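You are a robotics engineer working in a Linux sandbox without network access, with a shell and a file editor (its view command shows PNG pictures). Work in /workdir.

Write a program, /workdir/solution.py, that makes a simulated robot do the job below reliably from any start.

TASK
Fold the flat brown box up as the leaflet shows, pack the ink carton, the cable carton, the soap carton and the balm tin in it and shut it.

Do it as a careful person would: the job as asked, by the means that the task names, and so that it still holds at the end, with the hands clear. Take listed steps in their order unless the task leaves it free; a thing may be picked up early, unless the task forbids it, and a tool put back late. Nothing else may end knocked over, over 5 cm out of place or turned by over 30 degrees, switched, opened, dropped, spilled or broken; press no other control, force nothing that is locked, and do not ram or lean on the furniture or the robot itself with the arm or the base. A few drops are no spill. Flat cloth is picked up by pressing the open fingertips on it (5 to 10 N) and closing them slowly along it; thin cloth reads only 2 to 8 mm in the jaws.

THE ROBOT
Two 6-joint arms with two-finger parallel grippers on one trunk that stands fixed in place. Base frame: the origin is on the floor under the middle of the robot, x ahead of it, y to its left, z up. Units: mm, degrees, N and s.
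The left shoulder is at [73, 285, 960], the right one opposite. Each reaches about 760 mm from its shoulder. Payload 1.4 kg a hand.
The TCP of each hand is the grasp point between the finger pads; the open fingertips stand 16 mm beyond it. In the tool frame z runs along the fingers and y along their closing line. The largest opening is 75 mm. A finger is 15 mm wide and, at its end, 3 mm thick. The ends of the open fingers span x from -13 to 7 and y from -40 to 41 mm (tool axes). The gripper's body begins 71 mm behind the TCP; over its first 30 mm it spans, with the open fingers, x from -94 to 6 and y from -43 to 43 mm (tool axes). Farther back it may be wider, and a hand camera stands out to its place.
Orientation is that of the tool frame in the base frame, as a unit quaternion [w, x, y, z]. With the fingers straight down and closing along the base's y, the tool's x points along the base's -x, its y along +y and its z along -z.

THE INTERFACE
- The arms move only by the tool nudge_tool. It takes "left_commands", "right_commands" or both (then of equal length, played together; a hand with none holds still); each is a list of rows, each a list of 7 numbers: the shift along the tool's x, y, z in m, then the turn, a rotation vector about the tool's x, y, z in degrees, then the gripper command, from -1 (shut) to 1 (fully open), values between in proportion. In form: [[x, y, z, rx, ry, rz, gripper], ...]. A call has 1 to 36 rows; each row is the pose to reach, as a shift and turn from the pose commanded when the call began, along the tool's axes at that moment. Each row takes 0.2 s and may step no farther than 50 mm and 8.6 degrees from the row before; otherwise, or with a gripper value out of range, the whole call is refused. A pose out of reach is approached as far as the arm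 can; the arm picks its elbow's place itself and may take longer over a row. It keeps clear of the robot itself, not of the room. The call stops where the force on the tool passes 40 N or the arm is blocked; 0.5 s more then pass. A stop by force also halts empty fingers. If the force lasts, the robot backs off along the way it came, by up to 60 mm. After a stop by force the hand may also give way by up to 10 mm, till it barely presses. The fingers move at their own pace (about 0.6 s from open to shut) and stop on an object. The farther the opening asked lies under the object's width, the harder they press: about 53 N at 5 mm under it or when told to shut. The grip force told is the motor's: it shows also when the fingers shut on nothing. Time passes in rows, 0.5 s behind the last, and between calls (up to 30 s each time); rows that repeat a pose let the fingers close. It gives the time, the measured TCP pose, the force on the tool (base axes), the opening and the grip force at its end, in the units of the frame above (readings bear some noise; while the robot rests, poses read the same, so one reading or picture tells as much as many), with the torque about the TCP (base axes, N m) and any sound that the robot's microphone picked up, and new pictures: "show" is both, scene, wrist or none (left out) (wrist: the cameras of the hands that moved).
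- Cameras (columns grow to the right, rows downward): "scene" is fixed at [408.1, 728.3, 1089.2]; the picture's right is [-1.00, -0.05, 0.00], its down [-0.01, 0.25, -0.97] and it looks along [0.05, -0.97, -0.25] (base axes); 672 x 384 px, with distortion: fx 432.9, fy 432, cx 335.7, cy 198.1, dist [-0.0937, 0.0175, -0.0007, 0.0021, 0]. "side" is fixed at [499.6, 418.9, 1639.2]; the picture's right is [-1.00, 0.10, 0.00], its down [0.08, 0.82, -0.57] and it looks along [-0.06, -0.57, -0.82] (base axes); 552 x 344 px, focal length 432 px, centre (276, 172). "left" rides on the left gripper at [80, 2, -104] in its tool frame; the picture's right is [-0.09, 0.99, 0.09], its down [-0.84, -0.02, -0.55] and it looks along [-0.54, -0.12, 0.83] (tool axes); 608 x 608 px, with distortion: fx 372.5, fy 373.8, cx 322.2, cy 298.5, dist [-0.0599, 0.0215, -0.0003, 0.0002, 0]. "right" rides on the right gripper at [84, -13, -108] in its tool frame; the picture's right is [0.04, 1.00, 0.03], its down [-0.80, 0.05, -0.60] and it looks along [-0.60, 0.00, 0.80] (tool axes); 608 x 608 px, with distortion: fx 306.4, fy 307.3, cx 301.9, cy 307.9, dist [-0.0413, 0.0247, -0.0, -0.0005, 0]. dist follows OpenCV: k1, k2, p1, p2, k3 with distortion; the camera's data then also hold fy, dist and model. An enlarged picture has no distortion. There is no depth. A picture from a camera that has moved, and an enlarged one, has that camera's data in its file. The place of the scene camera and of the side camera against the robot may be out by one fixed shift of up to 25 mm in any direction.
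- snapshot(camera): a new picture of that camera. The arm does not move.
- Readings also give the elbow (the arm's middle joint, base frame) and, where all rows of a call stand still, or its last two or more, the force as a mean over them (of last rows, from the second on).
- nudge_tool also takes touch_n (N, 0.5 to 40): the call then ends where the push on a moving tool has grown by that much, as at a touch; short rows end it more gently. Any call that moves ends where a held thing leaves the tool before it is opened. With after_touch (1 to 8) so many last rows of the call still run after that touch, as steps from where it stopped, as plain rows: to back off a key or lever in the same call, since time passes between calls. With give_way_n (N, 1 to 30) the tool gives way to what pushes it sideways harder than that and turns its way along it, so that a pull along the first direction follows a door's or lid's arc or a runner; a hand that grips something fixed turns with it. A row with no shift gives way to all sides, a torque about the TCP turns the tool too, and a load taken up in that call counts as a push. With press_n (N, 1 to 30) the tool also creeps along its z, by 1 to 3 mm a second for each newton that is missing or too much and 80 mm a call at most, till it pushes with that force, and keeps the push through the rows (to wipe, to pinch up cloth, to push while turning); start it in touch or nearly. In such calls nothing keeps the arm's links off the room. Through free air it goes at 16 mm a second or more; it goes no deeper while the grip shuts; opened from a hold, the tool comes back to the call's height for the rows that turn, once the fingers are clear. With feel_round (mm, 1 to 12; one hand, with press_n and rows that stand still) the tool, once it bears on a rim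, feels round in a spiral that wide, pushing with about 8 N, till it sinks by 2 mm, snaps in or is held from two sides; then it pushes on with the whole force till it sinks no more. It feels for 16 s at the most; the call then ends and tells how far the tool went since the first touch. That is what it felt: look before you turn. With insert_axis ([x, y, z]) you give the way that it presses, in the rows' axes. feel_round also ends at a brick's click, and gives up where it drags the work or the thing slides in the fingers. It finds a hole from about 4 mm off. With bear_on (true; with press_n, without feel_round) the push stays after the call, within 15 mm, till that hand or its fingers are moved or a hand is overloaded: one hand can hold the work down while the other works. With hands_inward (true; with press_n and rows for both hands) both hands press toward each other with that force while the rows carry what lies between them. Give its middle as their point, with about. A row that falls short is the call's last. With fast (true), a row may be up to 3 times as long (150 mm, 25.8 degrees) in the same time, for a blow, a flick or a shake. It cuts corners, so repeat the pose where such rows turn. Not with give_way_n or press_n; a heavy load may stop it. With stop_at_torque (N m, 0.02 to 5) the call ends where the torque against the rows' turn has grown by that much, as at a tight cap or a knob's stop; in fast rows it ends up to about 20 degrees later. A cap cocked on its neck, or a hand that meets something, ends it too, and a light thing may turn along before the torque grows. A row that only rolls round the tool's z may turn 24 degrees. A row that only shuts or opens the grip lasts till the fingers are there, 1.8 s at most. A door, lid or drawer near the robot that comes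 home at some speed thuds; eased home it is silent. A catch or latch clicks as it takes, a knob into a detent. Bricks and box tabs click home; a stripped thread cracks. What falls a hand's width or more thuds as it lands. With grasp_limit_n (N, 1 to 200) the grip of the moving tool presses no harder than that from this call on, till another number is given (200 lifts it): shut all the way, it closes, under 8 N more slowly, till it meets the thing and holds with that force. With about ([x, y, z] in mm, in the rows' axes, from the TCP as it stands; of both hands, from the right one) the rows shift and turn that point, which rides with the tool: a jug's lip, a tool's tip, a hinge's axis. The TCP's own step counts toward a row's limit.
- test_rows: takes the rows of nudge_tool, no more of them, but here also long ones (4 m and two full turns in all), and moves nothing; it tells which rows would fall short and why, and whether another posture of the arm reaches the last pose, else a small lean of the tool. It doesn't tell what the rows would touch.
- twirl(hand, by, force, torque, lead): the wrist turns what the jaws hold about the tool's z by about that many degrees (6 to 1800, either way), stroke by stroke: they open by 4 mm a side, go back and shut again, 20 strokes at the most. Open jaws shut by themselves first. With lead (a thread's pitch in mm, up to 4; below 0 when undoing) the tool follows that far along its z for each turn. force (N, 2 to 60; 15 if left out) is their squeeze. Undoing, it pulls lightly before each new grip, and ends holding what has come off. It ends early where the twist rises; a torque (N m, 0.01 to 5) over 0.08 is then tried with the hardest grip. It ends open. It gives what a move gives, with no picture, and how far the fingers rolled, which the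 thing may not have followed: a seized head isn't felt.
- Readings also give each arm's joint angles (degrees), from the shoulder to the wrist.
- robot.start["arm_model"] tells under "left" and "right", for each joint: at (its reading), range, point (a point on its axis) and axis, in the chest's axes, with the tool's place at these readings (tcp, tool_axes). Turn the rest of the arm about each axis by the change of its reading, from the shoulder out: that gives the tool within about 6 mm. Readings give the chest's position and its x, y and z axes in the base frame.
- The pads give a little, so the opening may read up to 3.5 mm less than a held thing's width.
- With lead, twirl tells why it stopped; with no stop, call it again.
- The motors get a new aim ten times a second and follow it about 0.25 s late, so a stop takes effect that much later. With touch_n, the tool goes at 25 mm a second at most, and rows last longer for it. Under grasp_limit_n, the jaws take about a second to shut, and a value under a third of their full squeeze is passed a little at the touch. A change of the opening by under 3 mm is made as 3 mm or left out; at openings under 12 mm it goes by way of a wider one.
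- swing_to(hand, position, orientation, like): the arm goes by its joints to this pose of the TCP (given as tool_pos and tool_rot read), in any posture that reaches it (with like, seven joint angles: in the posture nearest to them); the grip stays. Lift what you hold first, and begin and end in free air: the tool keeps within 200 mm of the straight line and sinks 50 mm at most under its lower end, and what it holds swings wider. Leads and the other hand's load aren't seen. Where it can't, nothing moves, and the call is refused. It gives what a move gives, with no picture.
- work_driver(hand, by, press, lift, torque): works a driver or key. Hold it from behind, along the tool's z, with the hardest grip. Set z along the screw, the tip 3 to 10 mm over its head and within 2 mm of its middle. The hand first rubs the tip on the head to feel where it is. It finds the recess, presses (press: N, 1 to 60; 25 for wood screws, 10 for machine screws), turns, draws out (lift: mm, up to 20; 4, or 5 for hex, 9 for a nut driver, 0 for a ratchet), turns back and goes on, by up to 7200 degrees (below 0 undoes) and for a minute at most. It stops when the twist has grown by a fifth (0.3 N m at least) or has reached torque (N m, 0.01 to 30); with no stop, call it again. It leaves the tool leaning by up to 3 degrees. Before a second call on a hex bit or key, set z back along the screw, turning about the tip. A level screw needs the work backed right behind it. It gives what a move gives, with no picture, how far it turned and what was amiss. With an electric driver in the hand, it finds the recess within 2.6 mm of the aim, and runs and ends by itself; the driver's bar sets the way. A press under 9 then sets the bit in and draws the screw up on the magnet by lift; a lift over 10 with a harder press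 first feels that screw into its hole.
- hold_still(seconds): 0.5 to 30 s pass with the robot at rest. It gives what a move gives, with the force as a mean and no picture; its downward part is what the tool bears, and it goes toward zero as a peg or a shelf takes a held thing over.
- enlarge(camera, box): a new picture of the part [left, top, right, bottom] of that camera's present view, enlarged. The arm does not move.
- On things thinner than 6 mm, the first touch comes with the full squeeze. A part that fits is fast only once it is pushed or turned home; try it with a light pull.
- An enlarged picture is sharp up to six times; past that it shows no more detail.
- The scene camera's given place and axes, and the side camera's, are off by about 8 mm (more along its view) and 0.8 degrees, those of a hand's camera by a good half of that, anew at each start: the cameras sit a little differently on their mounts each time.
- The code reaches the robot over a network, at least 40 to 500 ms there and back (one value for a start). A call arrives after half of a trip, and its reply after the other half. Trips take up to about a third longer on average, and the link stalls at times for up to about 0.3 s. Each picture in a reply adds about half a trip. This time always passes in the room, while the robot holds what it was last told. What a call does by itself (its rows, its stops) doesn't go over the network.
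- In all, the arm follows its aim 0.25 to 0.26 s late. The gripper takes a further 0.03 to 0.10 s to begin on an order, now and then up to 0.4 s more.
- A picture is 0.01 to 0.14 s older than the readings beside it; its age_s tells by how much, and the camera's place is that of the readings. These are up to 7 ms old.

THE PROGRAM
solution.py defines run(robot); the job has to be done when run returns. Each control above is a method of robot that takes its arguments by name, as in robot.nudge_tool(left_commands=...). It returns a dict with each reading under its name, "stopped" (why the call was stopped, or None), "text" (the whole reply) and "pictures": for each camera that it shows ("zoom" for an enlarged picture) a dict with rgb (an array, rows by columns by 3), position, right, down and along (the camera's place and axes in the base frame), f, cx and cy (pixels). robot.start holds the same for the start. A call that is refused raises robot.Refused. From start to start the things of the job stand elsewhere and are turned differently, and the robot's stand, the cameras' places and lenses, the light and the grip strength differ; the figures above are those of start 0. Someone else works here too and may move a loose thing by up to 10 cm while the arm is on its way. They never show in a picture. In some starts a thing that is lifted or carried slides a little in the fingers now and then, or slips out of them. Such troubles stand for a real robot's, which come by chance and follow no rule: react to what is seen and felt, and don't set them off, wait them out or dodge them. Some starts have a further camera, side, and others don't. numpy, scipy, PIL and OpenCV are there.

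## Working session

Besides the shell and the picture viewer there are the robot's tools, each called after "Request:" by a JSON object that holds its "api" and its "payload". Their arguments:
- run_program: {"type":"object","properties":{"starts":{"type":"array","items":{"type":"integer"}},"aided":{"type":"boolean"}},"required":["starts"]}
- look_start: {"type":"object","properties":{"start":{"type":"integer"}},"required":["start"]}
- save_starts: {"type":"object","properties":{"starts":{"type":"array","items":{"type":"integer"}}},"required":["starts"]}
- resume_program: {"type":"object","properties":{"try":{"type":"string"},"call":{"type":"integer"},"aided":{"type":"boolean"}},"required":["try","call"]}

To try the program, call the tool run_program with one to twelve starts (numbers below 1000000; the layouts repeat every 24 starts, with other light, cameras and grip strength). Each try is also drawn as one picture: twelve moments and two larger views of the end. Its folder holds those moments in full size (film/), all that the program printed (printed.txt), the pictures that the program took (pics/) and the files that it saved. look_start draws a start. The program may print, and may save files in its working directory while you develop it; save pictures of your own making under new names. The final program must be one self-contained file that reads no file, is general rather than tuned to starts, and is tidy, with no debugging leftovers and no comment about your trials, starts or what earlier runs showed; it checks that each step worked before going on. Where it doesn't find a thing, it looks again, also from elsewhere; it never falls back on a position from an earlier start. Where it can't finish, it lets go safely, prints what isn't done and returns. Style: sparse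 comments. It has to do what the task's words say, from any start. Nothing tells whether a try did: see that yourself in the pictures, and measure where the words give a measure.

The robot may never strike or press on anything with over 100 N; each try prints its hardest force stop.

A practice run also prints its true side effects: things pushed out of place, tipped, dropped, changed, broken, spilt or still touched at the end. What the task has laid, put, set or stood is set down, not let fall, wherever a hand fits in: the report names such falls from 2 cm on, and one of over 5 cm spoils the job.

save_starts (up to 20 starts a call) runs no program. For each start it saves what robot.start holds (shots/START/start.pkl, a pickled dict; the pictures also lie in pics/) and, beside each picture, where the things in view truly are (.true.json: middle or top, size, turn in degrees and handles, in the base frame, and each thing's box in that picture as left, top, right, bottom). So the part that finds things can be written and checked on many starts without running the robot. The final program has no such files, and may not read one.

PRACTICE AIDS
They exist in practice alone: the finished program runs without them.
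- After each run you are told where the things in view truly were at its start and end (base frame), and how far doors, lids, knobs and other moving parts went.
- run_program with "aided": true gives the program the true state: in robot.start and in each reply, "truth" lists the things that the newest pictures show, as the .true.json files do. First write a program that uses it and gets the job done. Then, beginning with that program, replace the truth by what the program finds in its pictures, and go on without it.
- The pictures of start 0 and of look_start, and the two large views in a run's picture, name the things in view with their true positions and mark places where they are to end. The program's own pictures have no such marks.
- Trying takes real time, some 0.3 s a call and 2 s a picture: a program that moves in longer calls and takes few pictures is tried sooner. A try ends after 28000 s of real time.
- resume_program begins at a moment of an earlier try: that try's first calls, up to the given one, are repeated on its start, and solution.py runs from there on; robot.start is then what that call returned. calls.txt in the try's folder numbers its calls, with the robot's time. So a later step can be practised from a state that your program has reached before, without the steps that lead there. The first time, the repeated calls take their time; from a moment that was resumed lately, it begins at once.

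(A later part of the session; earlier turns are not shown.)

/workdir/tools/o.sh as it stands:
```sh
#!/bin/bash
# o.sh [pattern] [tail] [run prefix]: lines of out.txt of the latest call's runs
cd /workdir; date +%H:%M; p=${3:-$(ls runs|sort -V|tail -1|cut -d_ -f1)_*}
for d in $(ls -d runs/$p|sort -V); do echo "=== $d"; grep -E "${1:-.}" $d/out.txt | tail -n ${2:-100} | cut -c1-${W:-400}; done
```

Request:
{"api": "resume_program", "payload": {"try": "036_start19", "call": 122, "aided": true}}

```text
start 19: the program ran to its end; ended at 427 s after 37 calls; force stops 0; side effects: flat box front is still touched; flat box inner is still touched; picture: runs/037_start19/film.png
truly, at the start (base frame, mm): flat brown box middle [431.0, 29.0, 742.0], turned -87.0 degrees; ink carton middle [458.0, 304.0, 750.0], turned -101.0 degrees; flat brown box inside top [433.0, 30.0, 744.0], turned -87.0 degrees; cable carton middle [485.0, -168.0, 749.0], turned -94.0 degrees; soap carton middle [331.0, 285.0, 750.0], turned -9.0 degrees; balm tin middle [356.0, -170.0, 750.0], turned -111.0 degrees; flat brown box right front ear middle [345.0, -96.0, 742.0], turned to -0.0 degrees (shut 90.0, open 0.0); flat brown box left front ear middle [333.0, 146.0, 742.0], turned to -0.0 degrees (shut 90.0, open 0.0); flat brown box inner wall middle [283.0, 22.0, 742.0], turned to -0.0 degrees (shut 90.0, open 0.0); flat brown box wall top middle [311.0, 24.0, 742.0], turned to -0.0 degrees (shut 90.0, open 0.0); flat brown box front wall middle [339.0, 25.0, 742.0], turned to -0.0 degrees (shut 90.0, open 0.0); flat brown box left side middle [425.0, 151.0, 742.0], turned to 0.0 degrees (shut 90.0, open 0.0); flat brown box right side middle [437.0, -92.0, 742.0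], turned to 0.0 degrees (shut 90.0, open 0.0); flat brown box left back ear middle [516.0, 155.0, 742.0], turned to 0.0 degrees (shut 90.0, open 0.0); flat brown box right back ear middle [528.0, -87.0, 742.0], turned to 0.0 degrees (shut 90.0, open 0.0); flat brown box back wall middle [523.0, 34.0, 742.0], turned to -0.0 degrees (shut 90.0, open 0.0)
truly, at the end (base frame, mm): flat brown box middle [356.0, 22.0, 743.0], turned -88.0 degrees; ink carton middle [458.0, 304.0, 750.0], turned -101.0 degrees; flat brown box inside top [358.0, 22.0, 744.0], turned -88.0 degrees; cable carton middle [485.0, -168.0, 749.0], turned -94.0 degrees; soap carton middle [331.0, 285.0, 750.0], turned -9.0 degrees; balm tin middle [356.0, -170.0, 750.0], turned -111.0 degrees; flat brown box right front ear middle [295.0, -48.0, 768.0], turned to 89.6 degrees (shut 90.0, open 0.0); flat brown box wall top middle [293.0, 20.0, 793.0], turned to 86.7 degrees (shut 90.0, open 0.0); flat brown box inner wall middle [296.0, 20.0, 769.0], turned to 93.8 degrees (shut 90.0, open 0.0); flat brown box front wall middle [289.0, 20.0, 768.0], turned to 89.5 degrees (shut 90.0, open 0.0); flat brown box right side middle [360.0, -75.0, 768.0], turned to 89.0 degrees (shut 90.0, open 0.0); flat brown box right back ear middle [424.0, -44.0, 768.0], turned to 85.0 degrees (shut 90.0, open 0.0); flat brown box back wall middle [443.0, 25.0, 757.0], turned to 34.6 degrees (shut 90.0, open 0.0); flat brown box left side middle [353.0, 119.0, 768.0], turned to 89.2 degrees (shut 90.0, open 0.0); flat brown box left lid wing middle [500.0, 138.0, 821.0], turned to 0.0 degrees (shut 90.0, open 0.0); flat brown box lid flap middle [554.0, 29.0, 883.0], turned to -0.8 degrees (shut 90.0, open 0.0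)
truly, parts that move: flat brown box right front ear turns from 90 (shut) to 0 (open) degrees: -0 at the start, -0 to 89.6 on the way, 89.6 at the end; flat brown box left front ear turns from 90 (shut) to 0 (open) degrees: -0 at the start, -0 to -0 on the way, -0 at the end; flat brown box inner wall turns from 90 (shut) to 0 (open) degrees: -0 at the start, -0 to 99.5 on the way, 93.8 at the end; flat brown box wall top turns from 90 (shut) to 0 (open) degrees: -0 at the start, -0 to 98.2 on the way, 86.7 at the end; flat brown box front wall turns from 90 (shut) to 0 (open) degrees: -0 at the start, -0 to 90.6 on the way, 89.5 at the end; flat brown box left side turns from 90 (shut) to 0 (open) degrees: 0 at the start, 0 to 90 on the way, 89.2 at the end; flat brown box right side turns from 90 (shut) to 0 (open) degrees: 0 at the start, 0 to 90 on the way, 89 at the end; flat brown box left back ear turns from 90 (shut) to 0 (open) degrees: 0 at the start, 0 to 87.6 on the way, 84.4 at the end
```

```bash
cd /workdir; tools/o.sh . 60 | sed -E 's/ (S[LR]|e[FB][LR]|F|T|I)(8[0-9]|9[0-9])\??//g'
```

```text
10:27
=== runs/037_start19
123 hold/hop L -38,-46,41 d 17,17,11 f -5,-3,1 g45 | 398,27,743,-88,0
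124 hold/grip L -36,-46,42 d 19,17,12 f -6,-3,1 g9 | 415,28,745,-88,2
125  L -31,-93,42 d 20,27,12 f -7,-4,1 g9 | 369,18,749,-89,5
## box 340,20,741,-90 err [-29.3   1.2   0.   -0.5] sup 0.00
126 raise_lid/hop R 170,179,56 d 0,0,-1 f -1,0,-1 g0 | 367,19,748,-89,4
127 raise_lid L -36,-49,41 d 19,21,11 f -13,-7,9 g9 | 362,20,762,-89,16
128 raise_lid R 101,189,23 d 1,2,2 f -1,0,-1 g0 | 362,20,762,-88,17
129 raise_lid L -36,-39,40 d 19,25,10 f -8,-4,-3 g9 R 101,189,21 d 1,-1,2 f -1,0,1 g0 | 369,20,751,-88,8 B12 L5 wR6
130 raise_lid R 106,124,96 d 6,-2,-10 f -1,-1,3 g0 | 369,19,756,-88,12 B63 L4 wR7
131 raise_lid R 86,47,117 d 1,6,1 f -2,-3,-3 g0 | 366,17,752,-90,8 L36
132 raise_lid R 169,154,87 d -1,-1,1 f -1,0,0 g0 | 366,17,750,-90,6 B46 L16
## 132 344s raise_lid(right) | 366,17,750,-90,6 B46 L16
133 fold_wing R 128,139,127 d 9,11,-1 f -3,-1,-2 g75 | 365,19,746,-89,3 B41 L18
134 fold_wing R 124,93,140 d 6,8,2 f -4,0,-7 g10 | 363,20,742,-88,0 L42 wR9
135 fold_wing/grip R 126,92,139 d 7,7,1 f -3,-1,-3 g0 | 363,20,742,-88,0 L44 wR9
136 fold_wing R 83,64,137 d 0,0,-1 f 0,1,-1 g0 | 363,20,745,-88,2 B42 L20
137 fold_wing R 106,67,138 d 0,0,0 f 0,1,-1 g0 | 363,20,745,-88,2 B42 L20
138 fold_wing R 118,58,181 d -1,0,2 f -2,3,-7 g40 | 363,20,745,-88,2 B42 L20
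139 fold_wing R 190,-2,149 d 0,-2,-1 f 0,0,1 g0 | 363,20,745,-88,3 B42 L20
## 139 369s fold_wing(right) | 363,20,745,-88,3 B42 L20
140 let_go L -41,-47,35 d 14,16,5 f -8,-3,5 g39 | 357,22,742,-88,0 B39 L19
141 let_go/hop L -192,-51,69 d 13,12,-6 f -22,-5,27 g39 | 357,22,742,-88,0 B39
## box 340,20,741,-90 err [-17.3  -2.8   0.   -1.5] sup 0.00 B50 L20 wR63
144 hold/hop R 57,-63,30 d 2,0,0 f 0,0,1 g44 | 357,22,742,-88,0 B39
145 hold/grip R 56,-63,29 d 1,0,-1 f 0,0,0 g9 | 356,22,743,-88,0 B39
146 fold_wing L -112,140,144 d 7,12,16 f 2,-2,-14 g75 | 356,22,743,-88,0 L19
147 fold_wing L -112,95,151 d 7,10,13 f 1,-1,-12 g7 | 356,22,743,-88,0 L19
148 fold_wing/grip L -112,96,151 d 7,11,13 f 1,-1,-11 g0 | 356,22,743,-88,0 L19
149 fold_wing L -76,75,152 d 7,11,14 f -2,-4,6 g0 | 356,22,742,-88,0 L19
150 fold_wing L -98,78,151 d 7,11,13 f -2,-1,-4 g0 | 356,22,743,-88,0 L19
151 fold_wing L -115,66,191 d 4,8,11 f -3,-2,-2 g40 | 356,22,743,-88,0 B39
152 fold_wing L -182,8,149 d 8,8,-1 f -4,-3,-1 g0 | 356,22,742,-88,0 B39
## 152 405s fold_wing(left) | 356,22,742,-88,0 B39 L19?
153 fold_flap/hop L -56,147,192 d 3,8,24 f -3,-2,-1 g70 | 356,22,743,-88,0 B39 L19
154 fold_flap L -55,143,188 d 4,8,21 f -3,-3,0 g9 | 356,22,743,-88,0 B39 L19
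155 fold_flap/grip L -55,144,188 d 4,9,21 f -3,-4,2 g0 | 356,22,743,-88,0 B39 L19
156 fold_flap L -53,193,145 d 6,11,24 f -2,-16,3 g0 | 356,22,743,-88,0 L17
157 fold_flap L -55,34,189 d 3,9,14 f -4,-20,2 g0 | 356,22,743,-88,0 B35
158 fold_flap L -69,63,215 d 3,6,15 f -3,-16,5 g30 | 356,22,743,-88,0 B35
## 158 427s fold_flap(left) | 356,22,743,-88,0 B35 L17?
## 159 427s end | 356,22,743,-88,0 B35 L17?
```

```bash
cd /workdir && wc -l src/*.py && cat src/a_math.py src/b_arm.py
```

```text
   64 src/a_math.py
  251 src/b_arm.py
   75 src/base0.py
  323 src/c_see.py
  145 src/c_table.py
    1 src/cal.py
  249 src/d_fold.py
   81 src/dbg.py
   49 src/dbg0.py
   21 src/e1.py
   16 src/e2.py
   30 src/e3.py
   31 src/e4.py
   18 src/e5.py
   20 src/e6.py
   24 src/e7.py
    7 src/e8.py
   21 src/e9.py
   38 src/kin0.py
 1464 total
"""Folds a flat mailer box, packs four small goods into it and shuts it."""
import itertools
import re

import cv2
import numpy as np
from scipy.ndimage import gaussian_filter1d
from scipy.optimize import least_squares
from scipy.spatial.transform import Rotation


class Failed(Exception):
    """A step did not work and cannot be put right."""


# ---------------------------------------------------------------- geometry

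X, Y, Z = np.eye(3)
norm = np.linalg.norm


def vec(*values):
    return np.array(values, float)


def unit(v):
    return np.asarray(v, float) / norm(v)


def sin(degrees):
    return np.sin(np.radians(degrees))


def cos(degrees):
    return np.cos(np.radians(degrees))


def atan(y, x):
    return np.degrees(np.arctan2(y, x))


def wrap(degrees, period=360):
    return (degrees + period / 2) % period - period / 2


def turn(rotation_vector):
    return cv2.Rodrigues(np.radians(np.asarray(rotation_vector, float)))[0]


def turn_vector(R):
    return np.degrees(Rotation.from_matrix(R).as_rotvec())


def aim(fingers, closing):
    """Tool axes with z along `fingers` and y as near to `closing` as can be."""
    z = unit(fingers)
    y = unit(closing - z * (z @ closing))
    return np.c_[np.cross(y, z), y, z]


def block(xs, ys, zs):
    return np.array(list(itertools.product(xs, ys, zs)), float)


# ---------------------------------------------------------------- arms

LOW = vec(-148, -88, 2, -88, 2, -118)
HIGH = vec(173, 118, 175, 88, 178, 118)
STIFFNESS = vec(320, 340, 340, 10, 10, 10)
STICTION = vec(0.08, 0.33, 0.2, 0.7, 0.45, 0.6)
PLAY = vec(0.14, 0.06, 0, 0, 0.04, 0.07)
TCP = vec(44, 0, 166.3)
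TIP = vec(0, 0, 16)
OPEN = 75.0
PLATFORM_X, PLATFORM_Z = 160, 845


def links(side, q):
    """Origin and axes of each link; the last is the TCP's."""
    p, R = vec(60, -300 * side, 960), turn(Z * side * q[0])
    out = [(p, R)]
    for shift, angle in (((20, 0, 0), q[1]), ((0, 0, 264), q[2]), ((-60, 0, 245), q[3])):
        p, R = p + R @ shift, R @ turn(Y * angle)
        out.append((p, R))
    p, R = p + R[:, 2] * 74, R @ turn(X * side * (q[4] - 90))
    out.append((p, R))
    R = R @ turn(Z * side * q[5])
    return out + [(p + R @ TCP, R)]


def solve(side, p, R):
    """Joint angles for a TCP pose, or None where it is too far."""
    wrist = p - R @ TCP - (60, -300 * side, 960)
    heading = atan(wrist[1], wrist[0])
    M = turn(-Z * heading) @ R
    lean = np.degrees(np.arcsin(np.clip(-M[1, 2], -1, 1)))
    pitch = atan(M[0, 2], M[2, 2]) % 360
    r, z = norm(wrist[:2]) - 20 - 74 * sin(pitch), wrist[2] - 74 * cos(pitch)
    fore = np.hypot(245, 60)
    c = (r * r + z * z - 264 ** 2 - fore ** 2) / (2 * 264 * fore)
    if abs(c) > 1:
        return None
    bend = np.degrees(np.arccos(c))
    shoulder = atan(r, z) - atan(fore * sin(bend), 264 + fore * cos(bend))
    elbow = bend + atan(60, 245)
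    return vec(side * heading, shoulder, elbow, pitch - shoulder - elbow, 90 + side * lean,
               side * atan(M[1, 0], M[1, 1]))


def tip_jacobian(side, q):
    frames = links(side, q)
    tip = frames[5][0] + frames[5][1] @ TIP
    axes = [R[:, k] * s for (_, R), k, s in zip(frames, (2, 1, 1, 1, 0, 2), (side, 1, 1, 1, side, side))]
    points = [p for p, _ in frames[:5]] + [frames[4][0]]
    return np.cross(axes, tip - np.array(points)).T / 1000


class Pose:
    """Where the fingertips are to be, how wide open, and the force they are to push with."""

    def __init__(self, p, R, gap=0.0, push=(0, 0, 0)):
        self.p, self.R, self.gap, self.push = vec(*p), R, gap, vec(*push)

    def but(self, shift=0, **changes):
        return Pose(**{**vars(self), "p": self.p + shift, **changes})

    def towards(self, other, t):
        return Pose(self.p + (other.p - self.p) * t, self.R @ turn(turn_vector(self.R.T @ other.R) * t),
                    self.gap + (other.gap - self.gap) * t, self.push + (other.push - self.push) * t)


def hand_parts(pose):
    """Fingers, body, motor and camera as convex sets of points."""
    g = pose.gap / 2
    finger = np.vstack([block((-6, 6), (g, g + 2.5), [0]), block((-50, 6), (g, g + 16), [-47]),
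                        block((-95, 6), (g, g + 24), (-68, -78))])
    wide = max(42, g + 24)
    parts = [finger, finger * (1, -1, 1), block((-95, 6), (-wide, wide), (-78, -102)),
             block((-76, -12), (-32, 32), (-102, -215)), block((-12, 102), (-22, 22), (-115, -150))]
    return [pose.p + part @ pose.R.T for part in parts]


HAND = np.vstack(hand_parts(Pose(TIP, np.eye(3), 50)) + [block((-76, -12), (-32, 32), (-130, -160, -190))])


class Arm:
    def __init__(self, name, side):
        self.name, self.side = name, side
        self.offsets, self.base, self.mount = np.zeros(6), np.zeros(3), np.zeros(6)
        self.lead, self.slack = np.zeros(6), np.zeros(6)
        self.gains = np.ones(3)
        self.q = self.goal = self.commanded = None

    def read(self, reply):
        w, x, y, z = reply[self.name + "_tool_rot"]
        self.reading = vec(*reply[self.name + "_tool_pos"]), Rotation.from_quat([x, y, z, w]).as_matrix()
        q = np.delete(reply[self.name + "_joint angles"], 2)
        finer = solve(self.side, *self.reading)
        if finer is not None and abs(finer - q).max() < 1:
            q = finer
        if self.q is not None:
            self.slack = np.clip(self.slack + self.q - q, -PLAY, PLAY)
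        self.q = q
        self.gap = reply[self.name + "_finger_gap"]
        self.force = vec(*reply[self.name + "_wrist_force"])

    def pose_at(self, q, gap=0.0):
        p, R = links(self.side, q + self.offsets)[5]
        return Pose(p + R @ TIP + self.base, R, gap)

    @property
    def now(self):
        return self.pose_at(self.q + self.slack, self.gap)

    @property
    def load(self):
        """The force that the fingertips exert, from how far the joints trail their command."""
        lag = solve(self.side, *self.commanded) - self.q - self.lead
        give = np.degrees(tip_jacobian(self.side, self.q) / STIFFNESS)
        return np.linalg.lstsq((give / (STICTION + 0.1)).T, lag / (STICTION + 0.1), rcond=None)[0]

    def joints(self, pose):
        q = solve(self.side, pose.p - pose.R @ TIP - self.base, pose.R)
        return None if q is None else q - self.offsets

    def margin(self, pose):
        """Room left to the nearest joint limit, to a stretched elbow and to the robot's platform."""
        q = self.joints(pose)
        if q is None:
            return -99
        p, R = links(self.side, q)[5]
        x, _, z = (p + HAND @ R.T).T
        return min((q - LOW).min(), (HIGH - q).min(), (q[2] - 22) / 2, np.maximum(x - PLATFORM_X, z - PLATFORM_Z).min())

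    def stretch(self, pose, rise=0):
        """`pose`, with the fingers pointed away from the shoulder as far as it takes to get there."""
        across = unit(np.cross(pose.p - (60, -300 * self.side, 0), Z))
        tilted = [pose.but(R=turn(across * pitch) @ pose.R) for pitch in range(0, 56, 5)]
        return max(tilted, key=lambda p: min(6, self.margin(p), self.margin(p.but(rise * Z))))

    def command_for(self, pose, before):
        """The TCP pose to ask for, so that the soft joints end at `pose` with its push."""
        q = self.joints(pose)
        self.lead = np.clip(self.lead + 1.5 * (q - self.joints(before)), -STICTION, STICTION)
        load = np.degrees(tip_jacobian(self.side, q).T @ pose.push / STIFFNESS)
        return links(self.side, np.clip(q + self.lead + load, LOW + 0.7, HIGH - 0.7))[5]

    def rows(self, poses):
        p0, R0 = self.commanded
        out = []
        for pose in poses:
            last, step = Pose(*self.commanded), Pose(*self.command_for(pose, self.goal))
            step = last.towards(step, 1 / max(1, norm(step.p - last.p) / 48, norm(turn_vector(last.R.T @ step.R)) / 8))
            self.commanded = p, R = step.p, step.R
            self.goal = pose
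            grip = np.clip(pose.gap / OPEN * 2 - 1, -1, 1)
            out.append([float(v) for v in (*R0.T @ (p - p0) / 1000, *turn_vector(R0.T @ R), grip)])
        return out

    def resync(self):
        self.commanded = self.reading
        self.goal = self.pose_at(self.q, self.goal.gap if self.goal else self.gap)
        self.lead = np.zeros(6)


class Body:
    """Both arms, moved through fingertip poses."""

    def __init__(self, robot):
        self.robot = robot
        self.arms = self.left, self.right = Arm("left", -1), Arm("right", 1)
        self.take(robot.start)
        for arm in self.arms:
            arm.resync()

    def take(self, reply):
        self.reply = reply
        for arm in self.arms:
            arm.read(reply)

    def move(self, paths, speed=150, ease=True, rest=0, carrying=False, **options):
        """Takes each arm through its poses in step."""
        paths = {arm: [path] if isinstance(path, Pose) else list(path) for arm, path in paths.items()}
        legs = max(map(len, paths.values()))
        paths = {arm: [arm.goal] + path + path[-1:] * (legs - len(path)) for arm, path in paths.items()}
        lengths = [max(self.row_count(path[i], path[i + 1], speed) for path in paths.values()) for i in range(legs)]
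        marks = np.r_[0, np.cumsum(lengths)]
        tail = [t for t in (0.9, 0.35, 0.08) if ease and t < marks[-1] - 0.2] + [0]
        ticks = np.linspace(0, marks[-1] - tail[0], int(np.ceil(marks[-1] - tail[0])) + 1)[1:]
        ticks = np.interp(np.r_[ticks, marks[-1] - vec(*tail[1:], *[0] * rest)], marks, range(legs + 1))
        rows = {}
        for arm, path in paths.items():
            rows[arm] = [path[i].towards(path[i + 1], t - i) for t in ticks for i in [min(int(t), legs - 1)]]
            if min(map(arm.margin, rows[arm])) < min(0.5, arm.margin(arm.goal) - 1):
                raise Failed(f"the {arm.name} hand cannot reach {np.round(min(rows[arm], key=arm.margin).p)}")
        done = 0
        while done < len(ticks):
            commands = {arm.name + "_commands": arm.rows(rows[arm][done:done + 36]) for arm in rows}
            self.take(self.robot.nudge_tool(**commands, **options))
            stop = self.reply["stopped"] or "".join(re.findall(r"\w+ hand out of reach", self.reply["text"]))
            for arm in rows:
                if self.reply["stopped"] or arm.name in stop:
                    arm.resync()
            if stop and (carrying or "left the tool" not in stop):
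                raise Failed(stop)
            done += int(re.search(r"\d+|$", stop)[0] or 36)

    @staticmethod
    def row_count(a, b, speed):
        swing = norm(turn_vector(a.R.T @ b.R)) / min(6.5, 2 + speed / 20) + norm(b.push - a.push) / 3
        return max(norm(b.p - a.p) / (0.2 * speed), swing, abs(b.gap - a.gap) / min(25, 0.4 * speed), 1e-3)

    def settle(self, *arms, within=1.0):
        """Works off what friction has left between goal and pose."""
        for _ in range(3):
            late = [arm for arm in arms if norm(arm.now.p - arm.goal.p) > within]
            if not late:
                return
            for arm in late:
                error = arm.joints(arm.goal) - arm.q - arm.slack
                lag = np.clip(solve(arm.side, *arm.commanded) - arm.q, -STICTION, STICTION)
                arm.commanded = links(arm.side, arm.q + lag)[5]
                arm.lead = np.clip(lag + 4 * error, -STICTION, STICTION)
            self.move({arm: arm.goal for arm in late})

    def travel(self, goals, **options):
        """Goes to each goal by turning the joints evenly."""
        paths = {}
        for arm, goal in goals.items():
            if arm.margin(goal) < 0.5:
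                raise Failed(f"the {arm.name} hand cannot reach {np.round(goal.p)}")
            steps = np.linspace([*arm.joints(arm.goal), arm.goal.gap], [*arm.joints(goal), goal.gap], 9)[1:]
            paths[arm] = [arm.pose_at(step[:6], step[6]) for step in steps]
        self.move(paths, 200, **options)

    def other(self, arm):
        return self.arms[arm.side < 0]

    def look(self, *arms):
        return [View(self.robot.snapshot(camera=arm.name)["pictures"][arm.name], arm, self.other(arm)) for arm in arms]

    def grip(self, arm, force):
        arm.goal = arm.goal.but(gap=0.0)
        self.move({arm: arm.goal}, grasp_limit_n=force)
        return arm.gap

    def swing(self, arm, pose):
        p, R = links(arm.side, arm.joints(pose))[5]
        x, y, z, w = Rotation.from_matrix(R).as_quat()
        self.take(self.robot.swing_to(hand=arm.name, position=p.tolist(), orientation=[w, x, y, z]))
        arm.resync()
        if not self.reply["stopped"]:
            arm.commanded, arm.goal = (p, R), pose.but(gap=arm.goal.gap)
```

```bash
cd /workdir && cat src/d_fold.py
```

```text
# ---------------------------------------------------------------- folding

ACROSS = aim(-Z, -X)
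TABLE_GUESS = 740
FLEX = 6.0
REST = 0.57
# Fingertip x, distance from the middle, z, then heading, pitch and lean of the hand.
LOOKOUTS = [(300, 300, 950, 0, -10, 0), (410, 280, 930, 0, 0, 0), (430, 110, 870, -30, 0, 15),
            (330, 190, 870, -40, -30, 40), (280, 170, 950, 35, 0, 0), (290, 160, 910, 130, -35, -40),
            (420, 160, 860, 120, 20, 10), (340, 150, 880, 30, -10, 10)]


def hand(side, heading=0, lean=0, pitch=0):
    """Fingers down and closing across the box; then the camera turned, and the top tipped, to the arm's side and the front."""
    return turn((pitch, lean * side, 0)) @ turn(Z * heading * side) @ ACROSS


class Flap:
    """Poses for working a panel with the outer finger of an open hand."""

    def __init__(self, box, arm, crease, out, width, R, lift):
        self.box, self.arm, self.crease, self.out, self.width, self.R = box, arm, vec(*crease, 0), out, width, R
        self.lift, self.level = lift, 0

    def finger(self, x, z, inward=0, up=0, lean=8, gap=50):
        return self.box.at(self.crease + x * self.out + (z + self.level) * Z, turn(np.cross(Z, self.out) * lean) @ self.R,
                           gap, up * Z - inward * self.out, self.R.T @ self.out * gap / 2 - X * np.clip(40 * self.R[2, 0], -5, 5))

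    def at_edge(self, a, along, lower=0, lean=8):
        return self.finger(self.width * cos(a), self.width * sin(a) - lower,
                           self.lift * (along * cos(a) + sin(a)), self.lift * (cos(a) - along * sin(a)), lean)

    def on_face(self, a, effort=1.2, inset=12):
        r, force = self.width - inset, effort * self.lift
        return self.finger(r * cos(a) + 1.5 * sin(a), r * sin(a) + 1.5 * (1 - cos(a)), force * sin(a), force * cos(a), 25)


class Folder:
    def __init__(self, body):
        self.body, self.move, self.other = body, body.move, body.other
        self.box, self.rounds = None, []

    def look_from(self, lookouts):
        views = []
        for x, y, z, heading, pitch, lean in lookouts:
            self.body.travel({arm: Pose((x, -y * arm.side, z), turn(Z * heading * arm.side) @ turn(-Y * pitch) @
                                        turn(X * lean * arm.side) @ aim(-Z, Y)) for arm in self.body.arms}, rest=1)
            views += self.body.look(*self.body.arms)
        return views

    def survey(self):
        """Finds the blank and calibrates both arms on it."""
        views = self.look_from(LOOKOUTS)
        for arm in self.body.arms:
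            balance(arm, [view for view in views if view.arm is arm], TABLE_GUESS)
        fits = max((sight_blank(views, guess, (45, 28, 14, 7, 3)) for guess in guess_blank(views, TABLE_GUESS)),
                   key=lambda fits: sum(fit.found.sum() for _, fit in fits))
        for radii in ((25, 12, 6, 3), (8, 4, 3), None):
            if len(fits) < 3:
                raise Failed("the flat box was not found")
            self.rounds = [[Sighting(*fit) for fit in fits]]
            self.box = calibrate(self.body.arms, self.rounds)
            for view in views:
                view.locate()
            fits = radii and sight_blank(views, self.box, radii)
        return views

    def hop(self, goals, height=75, **options):
        """Up, over and down to each goal."""
        paths = {}
        for arm, goal in goals.items():
            over = [pose.but(Z * max(0, self.box.p[2] + height - pose.p[2]), push=(0, 0, 0)) for pose in (arm.goal, goal)]
            paths[arm] = over + [goal]
        self.move(paths, **options)

    def touch(self, arm, pose):
        """Sets the hand down on what lies at about `pose`; gives how much higher it was met."""
        for depth in (6, 10, 14):
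            self.move({arm: pose.but(-depth * Z)}, 30)
            if arm.load[2] < -5:
                break
        return arm.now.p[2] - arm.load[2] / FLEX - pose.p[2]

    def pin(self, arm, x, y, R, force=22):
        pose = self.box.at((x * arm.side, y, CARD), R)
        self.hop({arm: pose.but(9 * Z)})
        self.move({arm: [pose, pose.but(push=-force * Z)]}, 40)

    def aside(self, arm):
        return self.box.at((190 * arm.side, 0, 90), turn(Y * 15 * arm.side) @ ACROSS)

    def locate(self):
        """Looks where the flat blank lies now."""
        views = self.look_from([(330, 190, 870, -40, -30, 40)])
        self.box = fit_box(views, self.box, Box((25, 25, 0, 0, 0, 10)), (40, 25, 14, 7, 3))

    def drag(self, target):
        """Slides the blank towards `target` under the fingertips of both hands."""
        box, swing = self.box, wrap(target.state[5] - self.box.state[5])
        part = 1 / np.ceil(abs(swing) / 50 + 1e-6)
        pivot = Y * np.clip((vec(390, 0, 0) - box.p) @ box.R[:, 1], -20, 150)
        start = box.p + box.R @ pivot + CARD * Z
        paths = {}
        for arm in self.body.arms:
            spot = box.R.T @ (start + turn(-Z * swing * part / 2) @ Y * -78 * arm.side - box.p)
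            points = [step.p + step.R @ spot for step in (box.towards(target, t) for t in np.linspace(0, part, 5))]
            R = turn(X * 25 * arm.side) @ aim(-Z, Y)
            R = max((arm.stretch(Pose(p, R), 80).R for p in points), key=lambda R: R[2, 2])
            pulls = [np.zeros(3)] + [2.6 * (b - a) / (norm(b - a) + 0.5) for a, b in zip(points, points[1:])]
            paths[arm] = [Pose(p - Z, R, 0, pull - 5 * Z) for p, pull in zip(points, pulls)]
        self.body.travel({arm: path[0].but(50 * Z, push=(0, 0, 0)) for arm, path in paths.items()})
        self.move({arm: path[0].but(8 * Z, push=(0, 0, 0)) for arm, path in paths.items()})
        self.move(paths, 60)
        self.move({arm: [arm.now, arm.now.but(50 * Z)] for arm in paths})

    def prise(self, flap):
        """Lifts a flat panel by friction on its edge, till it stays off the table; the other hand is holding the card."""
        arm, holder, width = flap.arm, self.other(flap.arm), flap.width
        flap.level = max(-4, self.touch(arm, flap.finger(width + 8, 0)))
        self.move({arm: [flap.finger(width + 7, 0, 0, -4), flap.finger(width, 0, 3, -5), flap.finger(width, 0, 3.6 * flap.lift, -5)],
                   holder: holder.goal.but(push=holder.goal.push + 1.8 * flap.lift * self.box.R @ flap.out)}, 40)
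        self.move({arm: [flap.at_edge(a, 3.6) for a in (10, 20, 35)]}, 60, rest=5)
        self.move({arm: [flap.at_edge(28, 0).but(push=(0, 0, 0)), flap.finger(width + 10, 0.3 * width)]}, 80)

    def raise_up(self, flap):
        """Pushes a prised panel up till the finger lies against its face."""
        arm, width = flap.arm, flap.width
        low = max(2, 0.22 * width - 10)
        self.move({arm: flap.finger(width + 10, low, lean=10)}, 80)
        self.move({arm: [flap.finger(0.97 * width, low, 2.7 * flap.lift, lean=12), flap.at_edge(30, 2.1, 8, 16),
                         flap.at_edge(45, 1.2, 8, 22), flap.on_face(65)]}, 60, ease=False)

    def fold_side(self, arm, top=165):
        flap = Flap(self.box, arm, (96.5 * arm.side, 0), X * arm.side, 50, ACROSS, 3.3)
        self.hop({arm: flap.finger(flap.width + 9, 10)})
        self.pin(self.other(arm), 25, 0, hand(-arm.side, lean=22))
        self.prise(flap)
        self.raise_up(flap)
        self.move({arm: [flap.on_face(a) for a in np.linspace(85, top, 4)]}, 60, rest=15)
        self.move({arm: [flap.on_face(110, 0), flap.on_face(80, 0), flap.on_face(60, 0, 0)]}, 80)
        self.box["side", arm.side] = REST * top

    def fold_ear(self, arm, end):
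        s = arm.side

        def pose(angle, gap=0.0, ahead=0.0, z=30):
            out, back = (vec(-s * sin(a), end * cos(a), 0) for a in (angle, angle + ahead))
            R = np.c_[-back, np.cross(Z, back), -Z] @ turn(-Y * 8)
            return self.box.at(vec(96.5 * s, 63.3 * end, z) + 36 * out, R, gap, point=(-10, 0, 0))

        top = max(a for a in range(120, 159, 2) if a == 120 or arm.margin(pose(a)) > 1)
        self.pin(self.other(arm), *((38, -20, hand(-s, 0, 19, 12)) if end > 0 else (20, 0, hand(-s, 10, 20, -12))), 15)
        self.hop({arm: pose(-20, 55, 55)})
        self.move({arm: pose(35, 8)}, 60)
        self.body.grip(arm, 25)
        self.move({arm: [pose(a) for a in np.linspace(35, top, 9)]}, rest=15)
        self.move({arm: [pose(a) for a in np.linspace(top, 90, 5)]})
        self.move({arm: [pose(90, 25), pose(90, 25, z=70)]}, 80, grasp_limit_n=200)
        self.box["ear", s, end] = REST * top
        self.hop({arm: self.aside(arm)})

    def raise_front(self, arm):
        s = arm.side
        flap = Flap(self.box, arm, (20 * s, -66.5), -Y, 104.4, hand(s, 90, 20), 2.4)
        self.hop({arm: flap.finger(flap.width + 9, 10)})
        self.pin(self.other(arm), 45, 33, hand(-s, 70, 22), 26)
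        self.prise(flap)
        flap.crease[0] = 54 * s
        self.raise_up(flap)
        over = [flap.finger(2 - 38 * sin(a), 52 + 38 * cos(a), max(1, 4.5 * cos(a)), -6 * sin(a), 25) for a in (25, 50, 80, 110)]
        self.move({arm: [flap.on_face(90), *over]}, 60, rest=10)
        self.move({arm: [flap.finger(-25, 70, lean=20), flap.finger(15, 85), flap.finger(50, 112)]}, 80)

    def roll_front(self, arm):
        s = arm.side

        def pose(y, z, pitch, gap, forward, down):
            return self.box.at((54 * s, y, z), turn(X * pitch) @ hand(s, 90, 20), gap, (0, forward, -down), (4, s * gap / 2, 0))

        self.move({arm: [pose(-165, 105, 10, 50, 0, 0), pose(-163, 55, 22, 50, 0, 0)]})
        self.move({arm: [pose(-109, 48, 38, 50, 2.5, 1), pose(-78, 40, 42, 50, 3.5, 3), pose(-69, 40, 35, 46, 3.5, 5),
                         pose(-68, 40, 15, 43, 3, 6), pose(-68, 40, 0, 41, 3, 6), pose(-70, 34, -7, 39, 2, 5),
                         pose(-75, 27, -15, 35, 0, 2)]}, 60)
        self.move({arm: pose(-75, 27, -15, 16, 0, 0)}, 10, rest=3, grasp_limit_n=45)
        self.move({arm: [pose(-68, 22, 0, 12, 0, 0), pose(-68, 18, 0, 12, 0, 0)]}, 40)
        self.move({arm: [pose(-85, 22, 0, 60, 0, 0), pose(-85, 75, 0, 60, 0, 0)]}, grasp_limit_n=200)
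        self.box = self.box.folded(front=90, top=82, inner=98)

    @staticmethod
    def handle(box, arm, gap=0.0, z=30):
        return box.at((55 * arm.side, -63.1, z), hand(arm.side, 90, 40), gap)

    def hold(self, arm):
        """Takes the box by its front wall."""
        self.hop({arm: self.handle(self.box, arm, 45)})
        return self.body.grip(arm, 40)

    def let_go(self, arm):
        self.move({arm: arm.goal.but(gap=40, push=(0, 0, 0))}, grasp_limit_n=200)
        self.hop({arm: self.handle(self.box, arm, 40, 75).but(150 * arm.side * self.box.R[:, 0])})

    def raise_lid(self, arm):
        s, holder = arm.side, self.other(arm)

        def under(box, force=2.2, out=0, depth=None):
            R, p = box.frames()["lid"]
            depth = 8 + 30 * max(R[2, 2], 0) if depth is None else depth
            return arm.stretch(Pose(p + R @ ((100 + out) * s, 185, -depth), self.box.R @ hand(s, 0, 52), 0, force * R[:, 2]))

        tipped = self.box.tipped(13)
        self.hop({arm: under(tipped, 0, 70, 0)})
        self.move({holder: self.handle(tipped, holder)}, 60)
        self.move({arm: [under(tipped, 0, 40, 25), under(tipped, 0)]}, 80)
        self.move({arm: under(self.box.folded(back=25)), holder: self.handle(self.box, holder).but(push=-8 * Z)}, 60)
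        self.move({arm: [under(self.box.folded(back=a, lid=b)) for a, b in ((45, 10), (60, 15))]}, 80)
        self.move({arm: [under(self.box.folded(back=a, lid=b), 2.2, -15) for a, b in ((75, 22), (90, 30))]}, 80, rest=15)
        self.move({arm: [under(self.box.folded(back=60, lid=15), 0), under(self.box.folded(back=50, lid=10), 0, 70)]}, 80)
        self.box = self.box.folded(back=50, lid=20)

    def fold_wing(self, arm, top=110):
        s = arm.side

        def pose(angle, gap=0.0, y=90, z=138, back=0):
            R = turn(-Z * s * angle) @ hand(s, 90, 33)
            return self.box.at(vec(92 * s, y, z) + 27 * vec(s * cos(angle), -sin(angle), 0), R, gap, point=back * Z)

        self.move({arm: [pose(0, 75, 128, 128, 60), pose(0, 75, 128, 128)]})
        self.move({arm: pose(10, 8)}, 60)
        self.body.grip(arm, 25)
        self.move({arm: [pose(a) for a in np.linspace(10, top, 12)]}, rest=15)
        self.move({arm: [pose(a) for a in np.linspace(top, 60, 5)]})
        self.move({arm: [pose(60, 40, 105), pose(60, 40, 105, back=50)]}, 80, grasp_limit_n=200)
        self.box["wing", s] = REST * top
        self.move({arm: [pose(20, 25, back=50), self.aside(arm).but(60 * Z)]})

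    def fold_flap(self, arm):
        s = arm.side

        def pose(lid, pitch, gap=0.0, back=14):
            crease = vec(55 * s, 66.7 + 171 * cos(lid), 1.5 + 171 * sin(lid))
            return self.box.at(crease, turn(X * pitch) @ hand(s, 90, FL), gap, point=(0, 0, back))

        self.hop({arm: pose(64, 10, 70)}, 230)
        self.move({arm: pose(64, 30, 8)}, 60)
        self.body.grip(arm, 30)
        self.move({arm: [pose(55, 50), pose(42, 70)]}, 80, rest=15)
        self.move({arm: [pose(60, 62), pose(80, 60), pose(100, 65)]}, 80, rest=10)
        self.move({arm: [pose(75, 58), pose(75, 58, 30), pose(75, 58, 30, 65)]}, 80, grasp_limit_n=200)
FL=15
```

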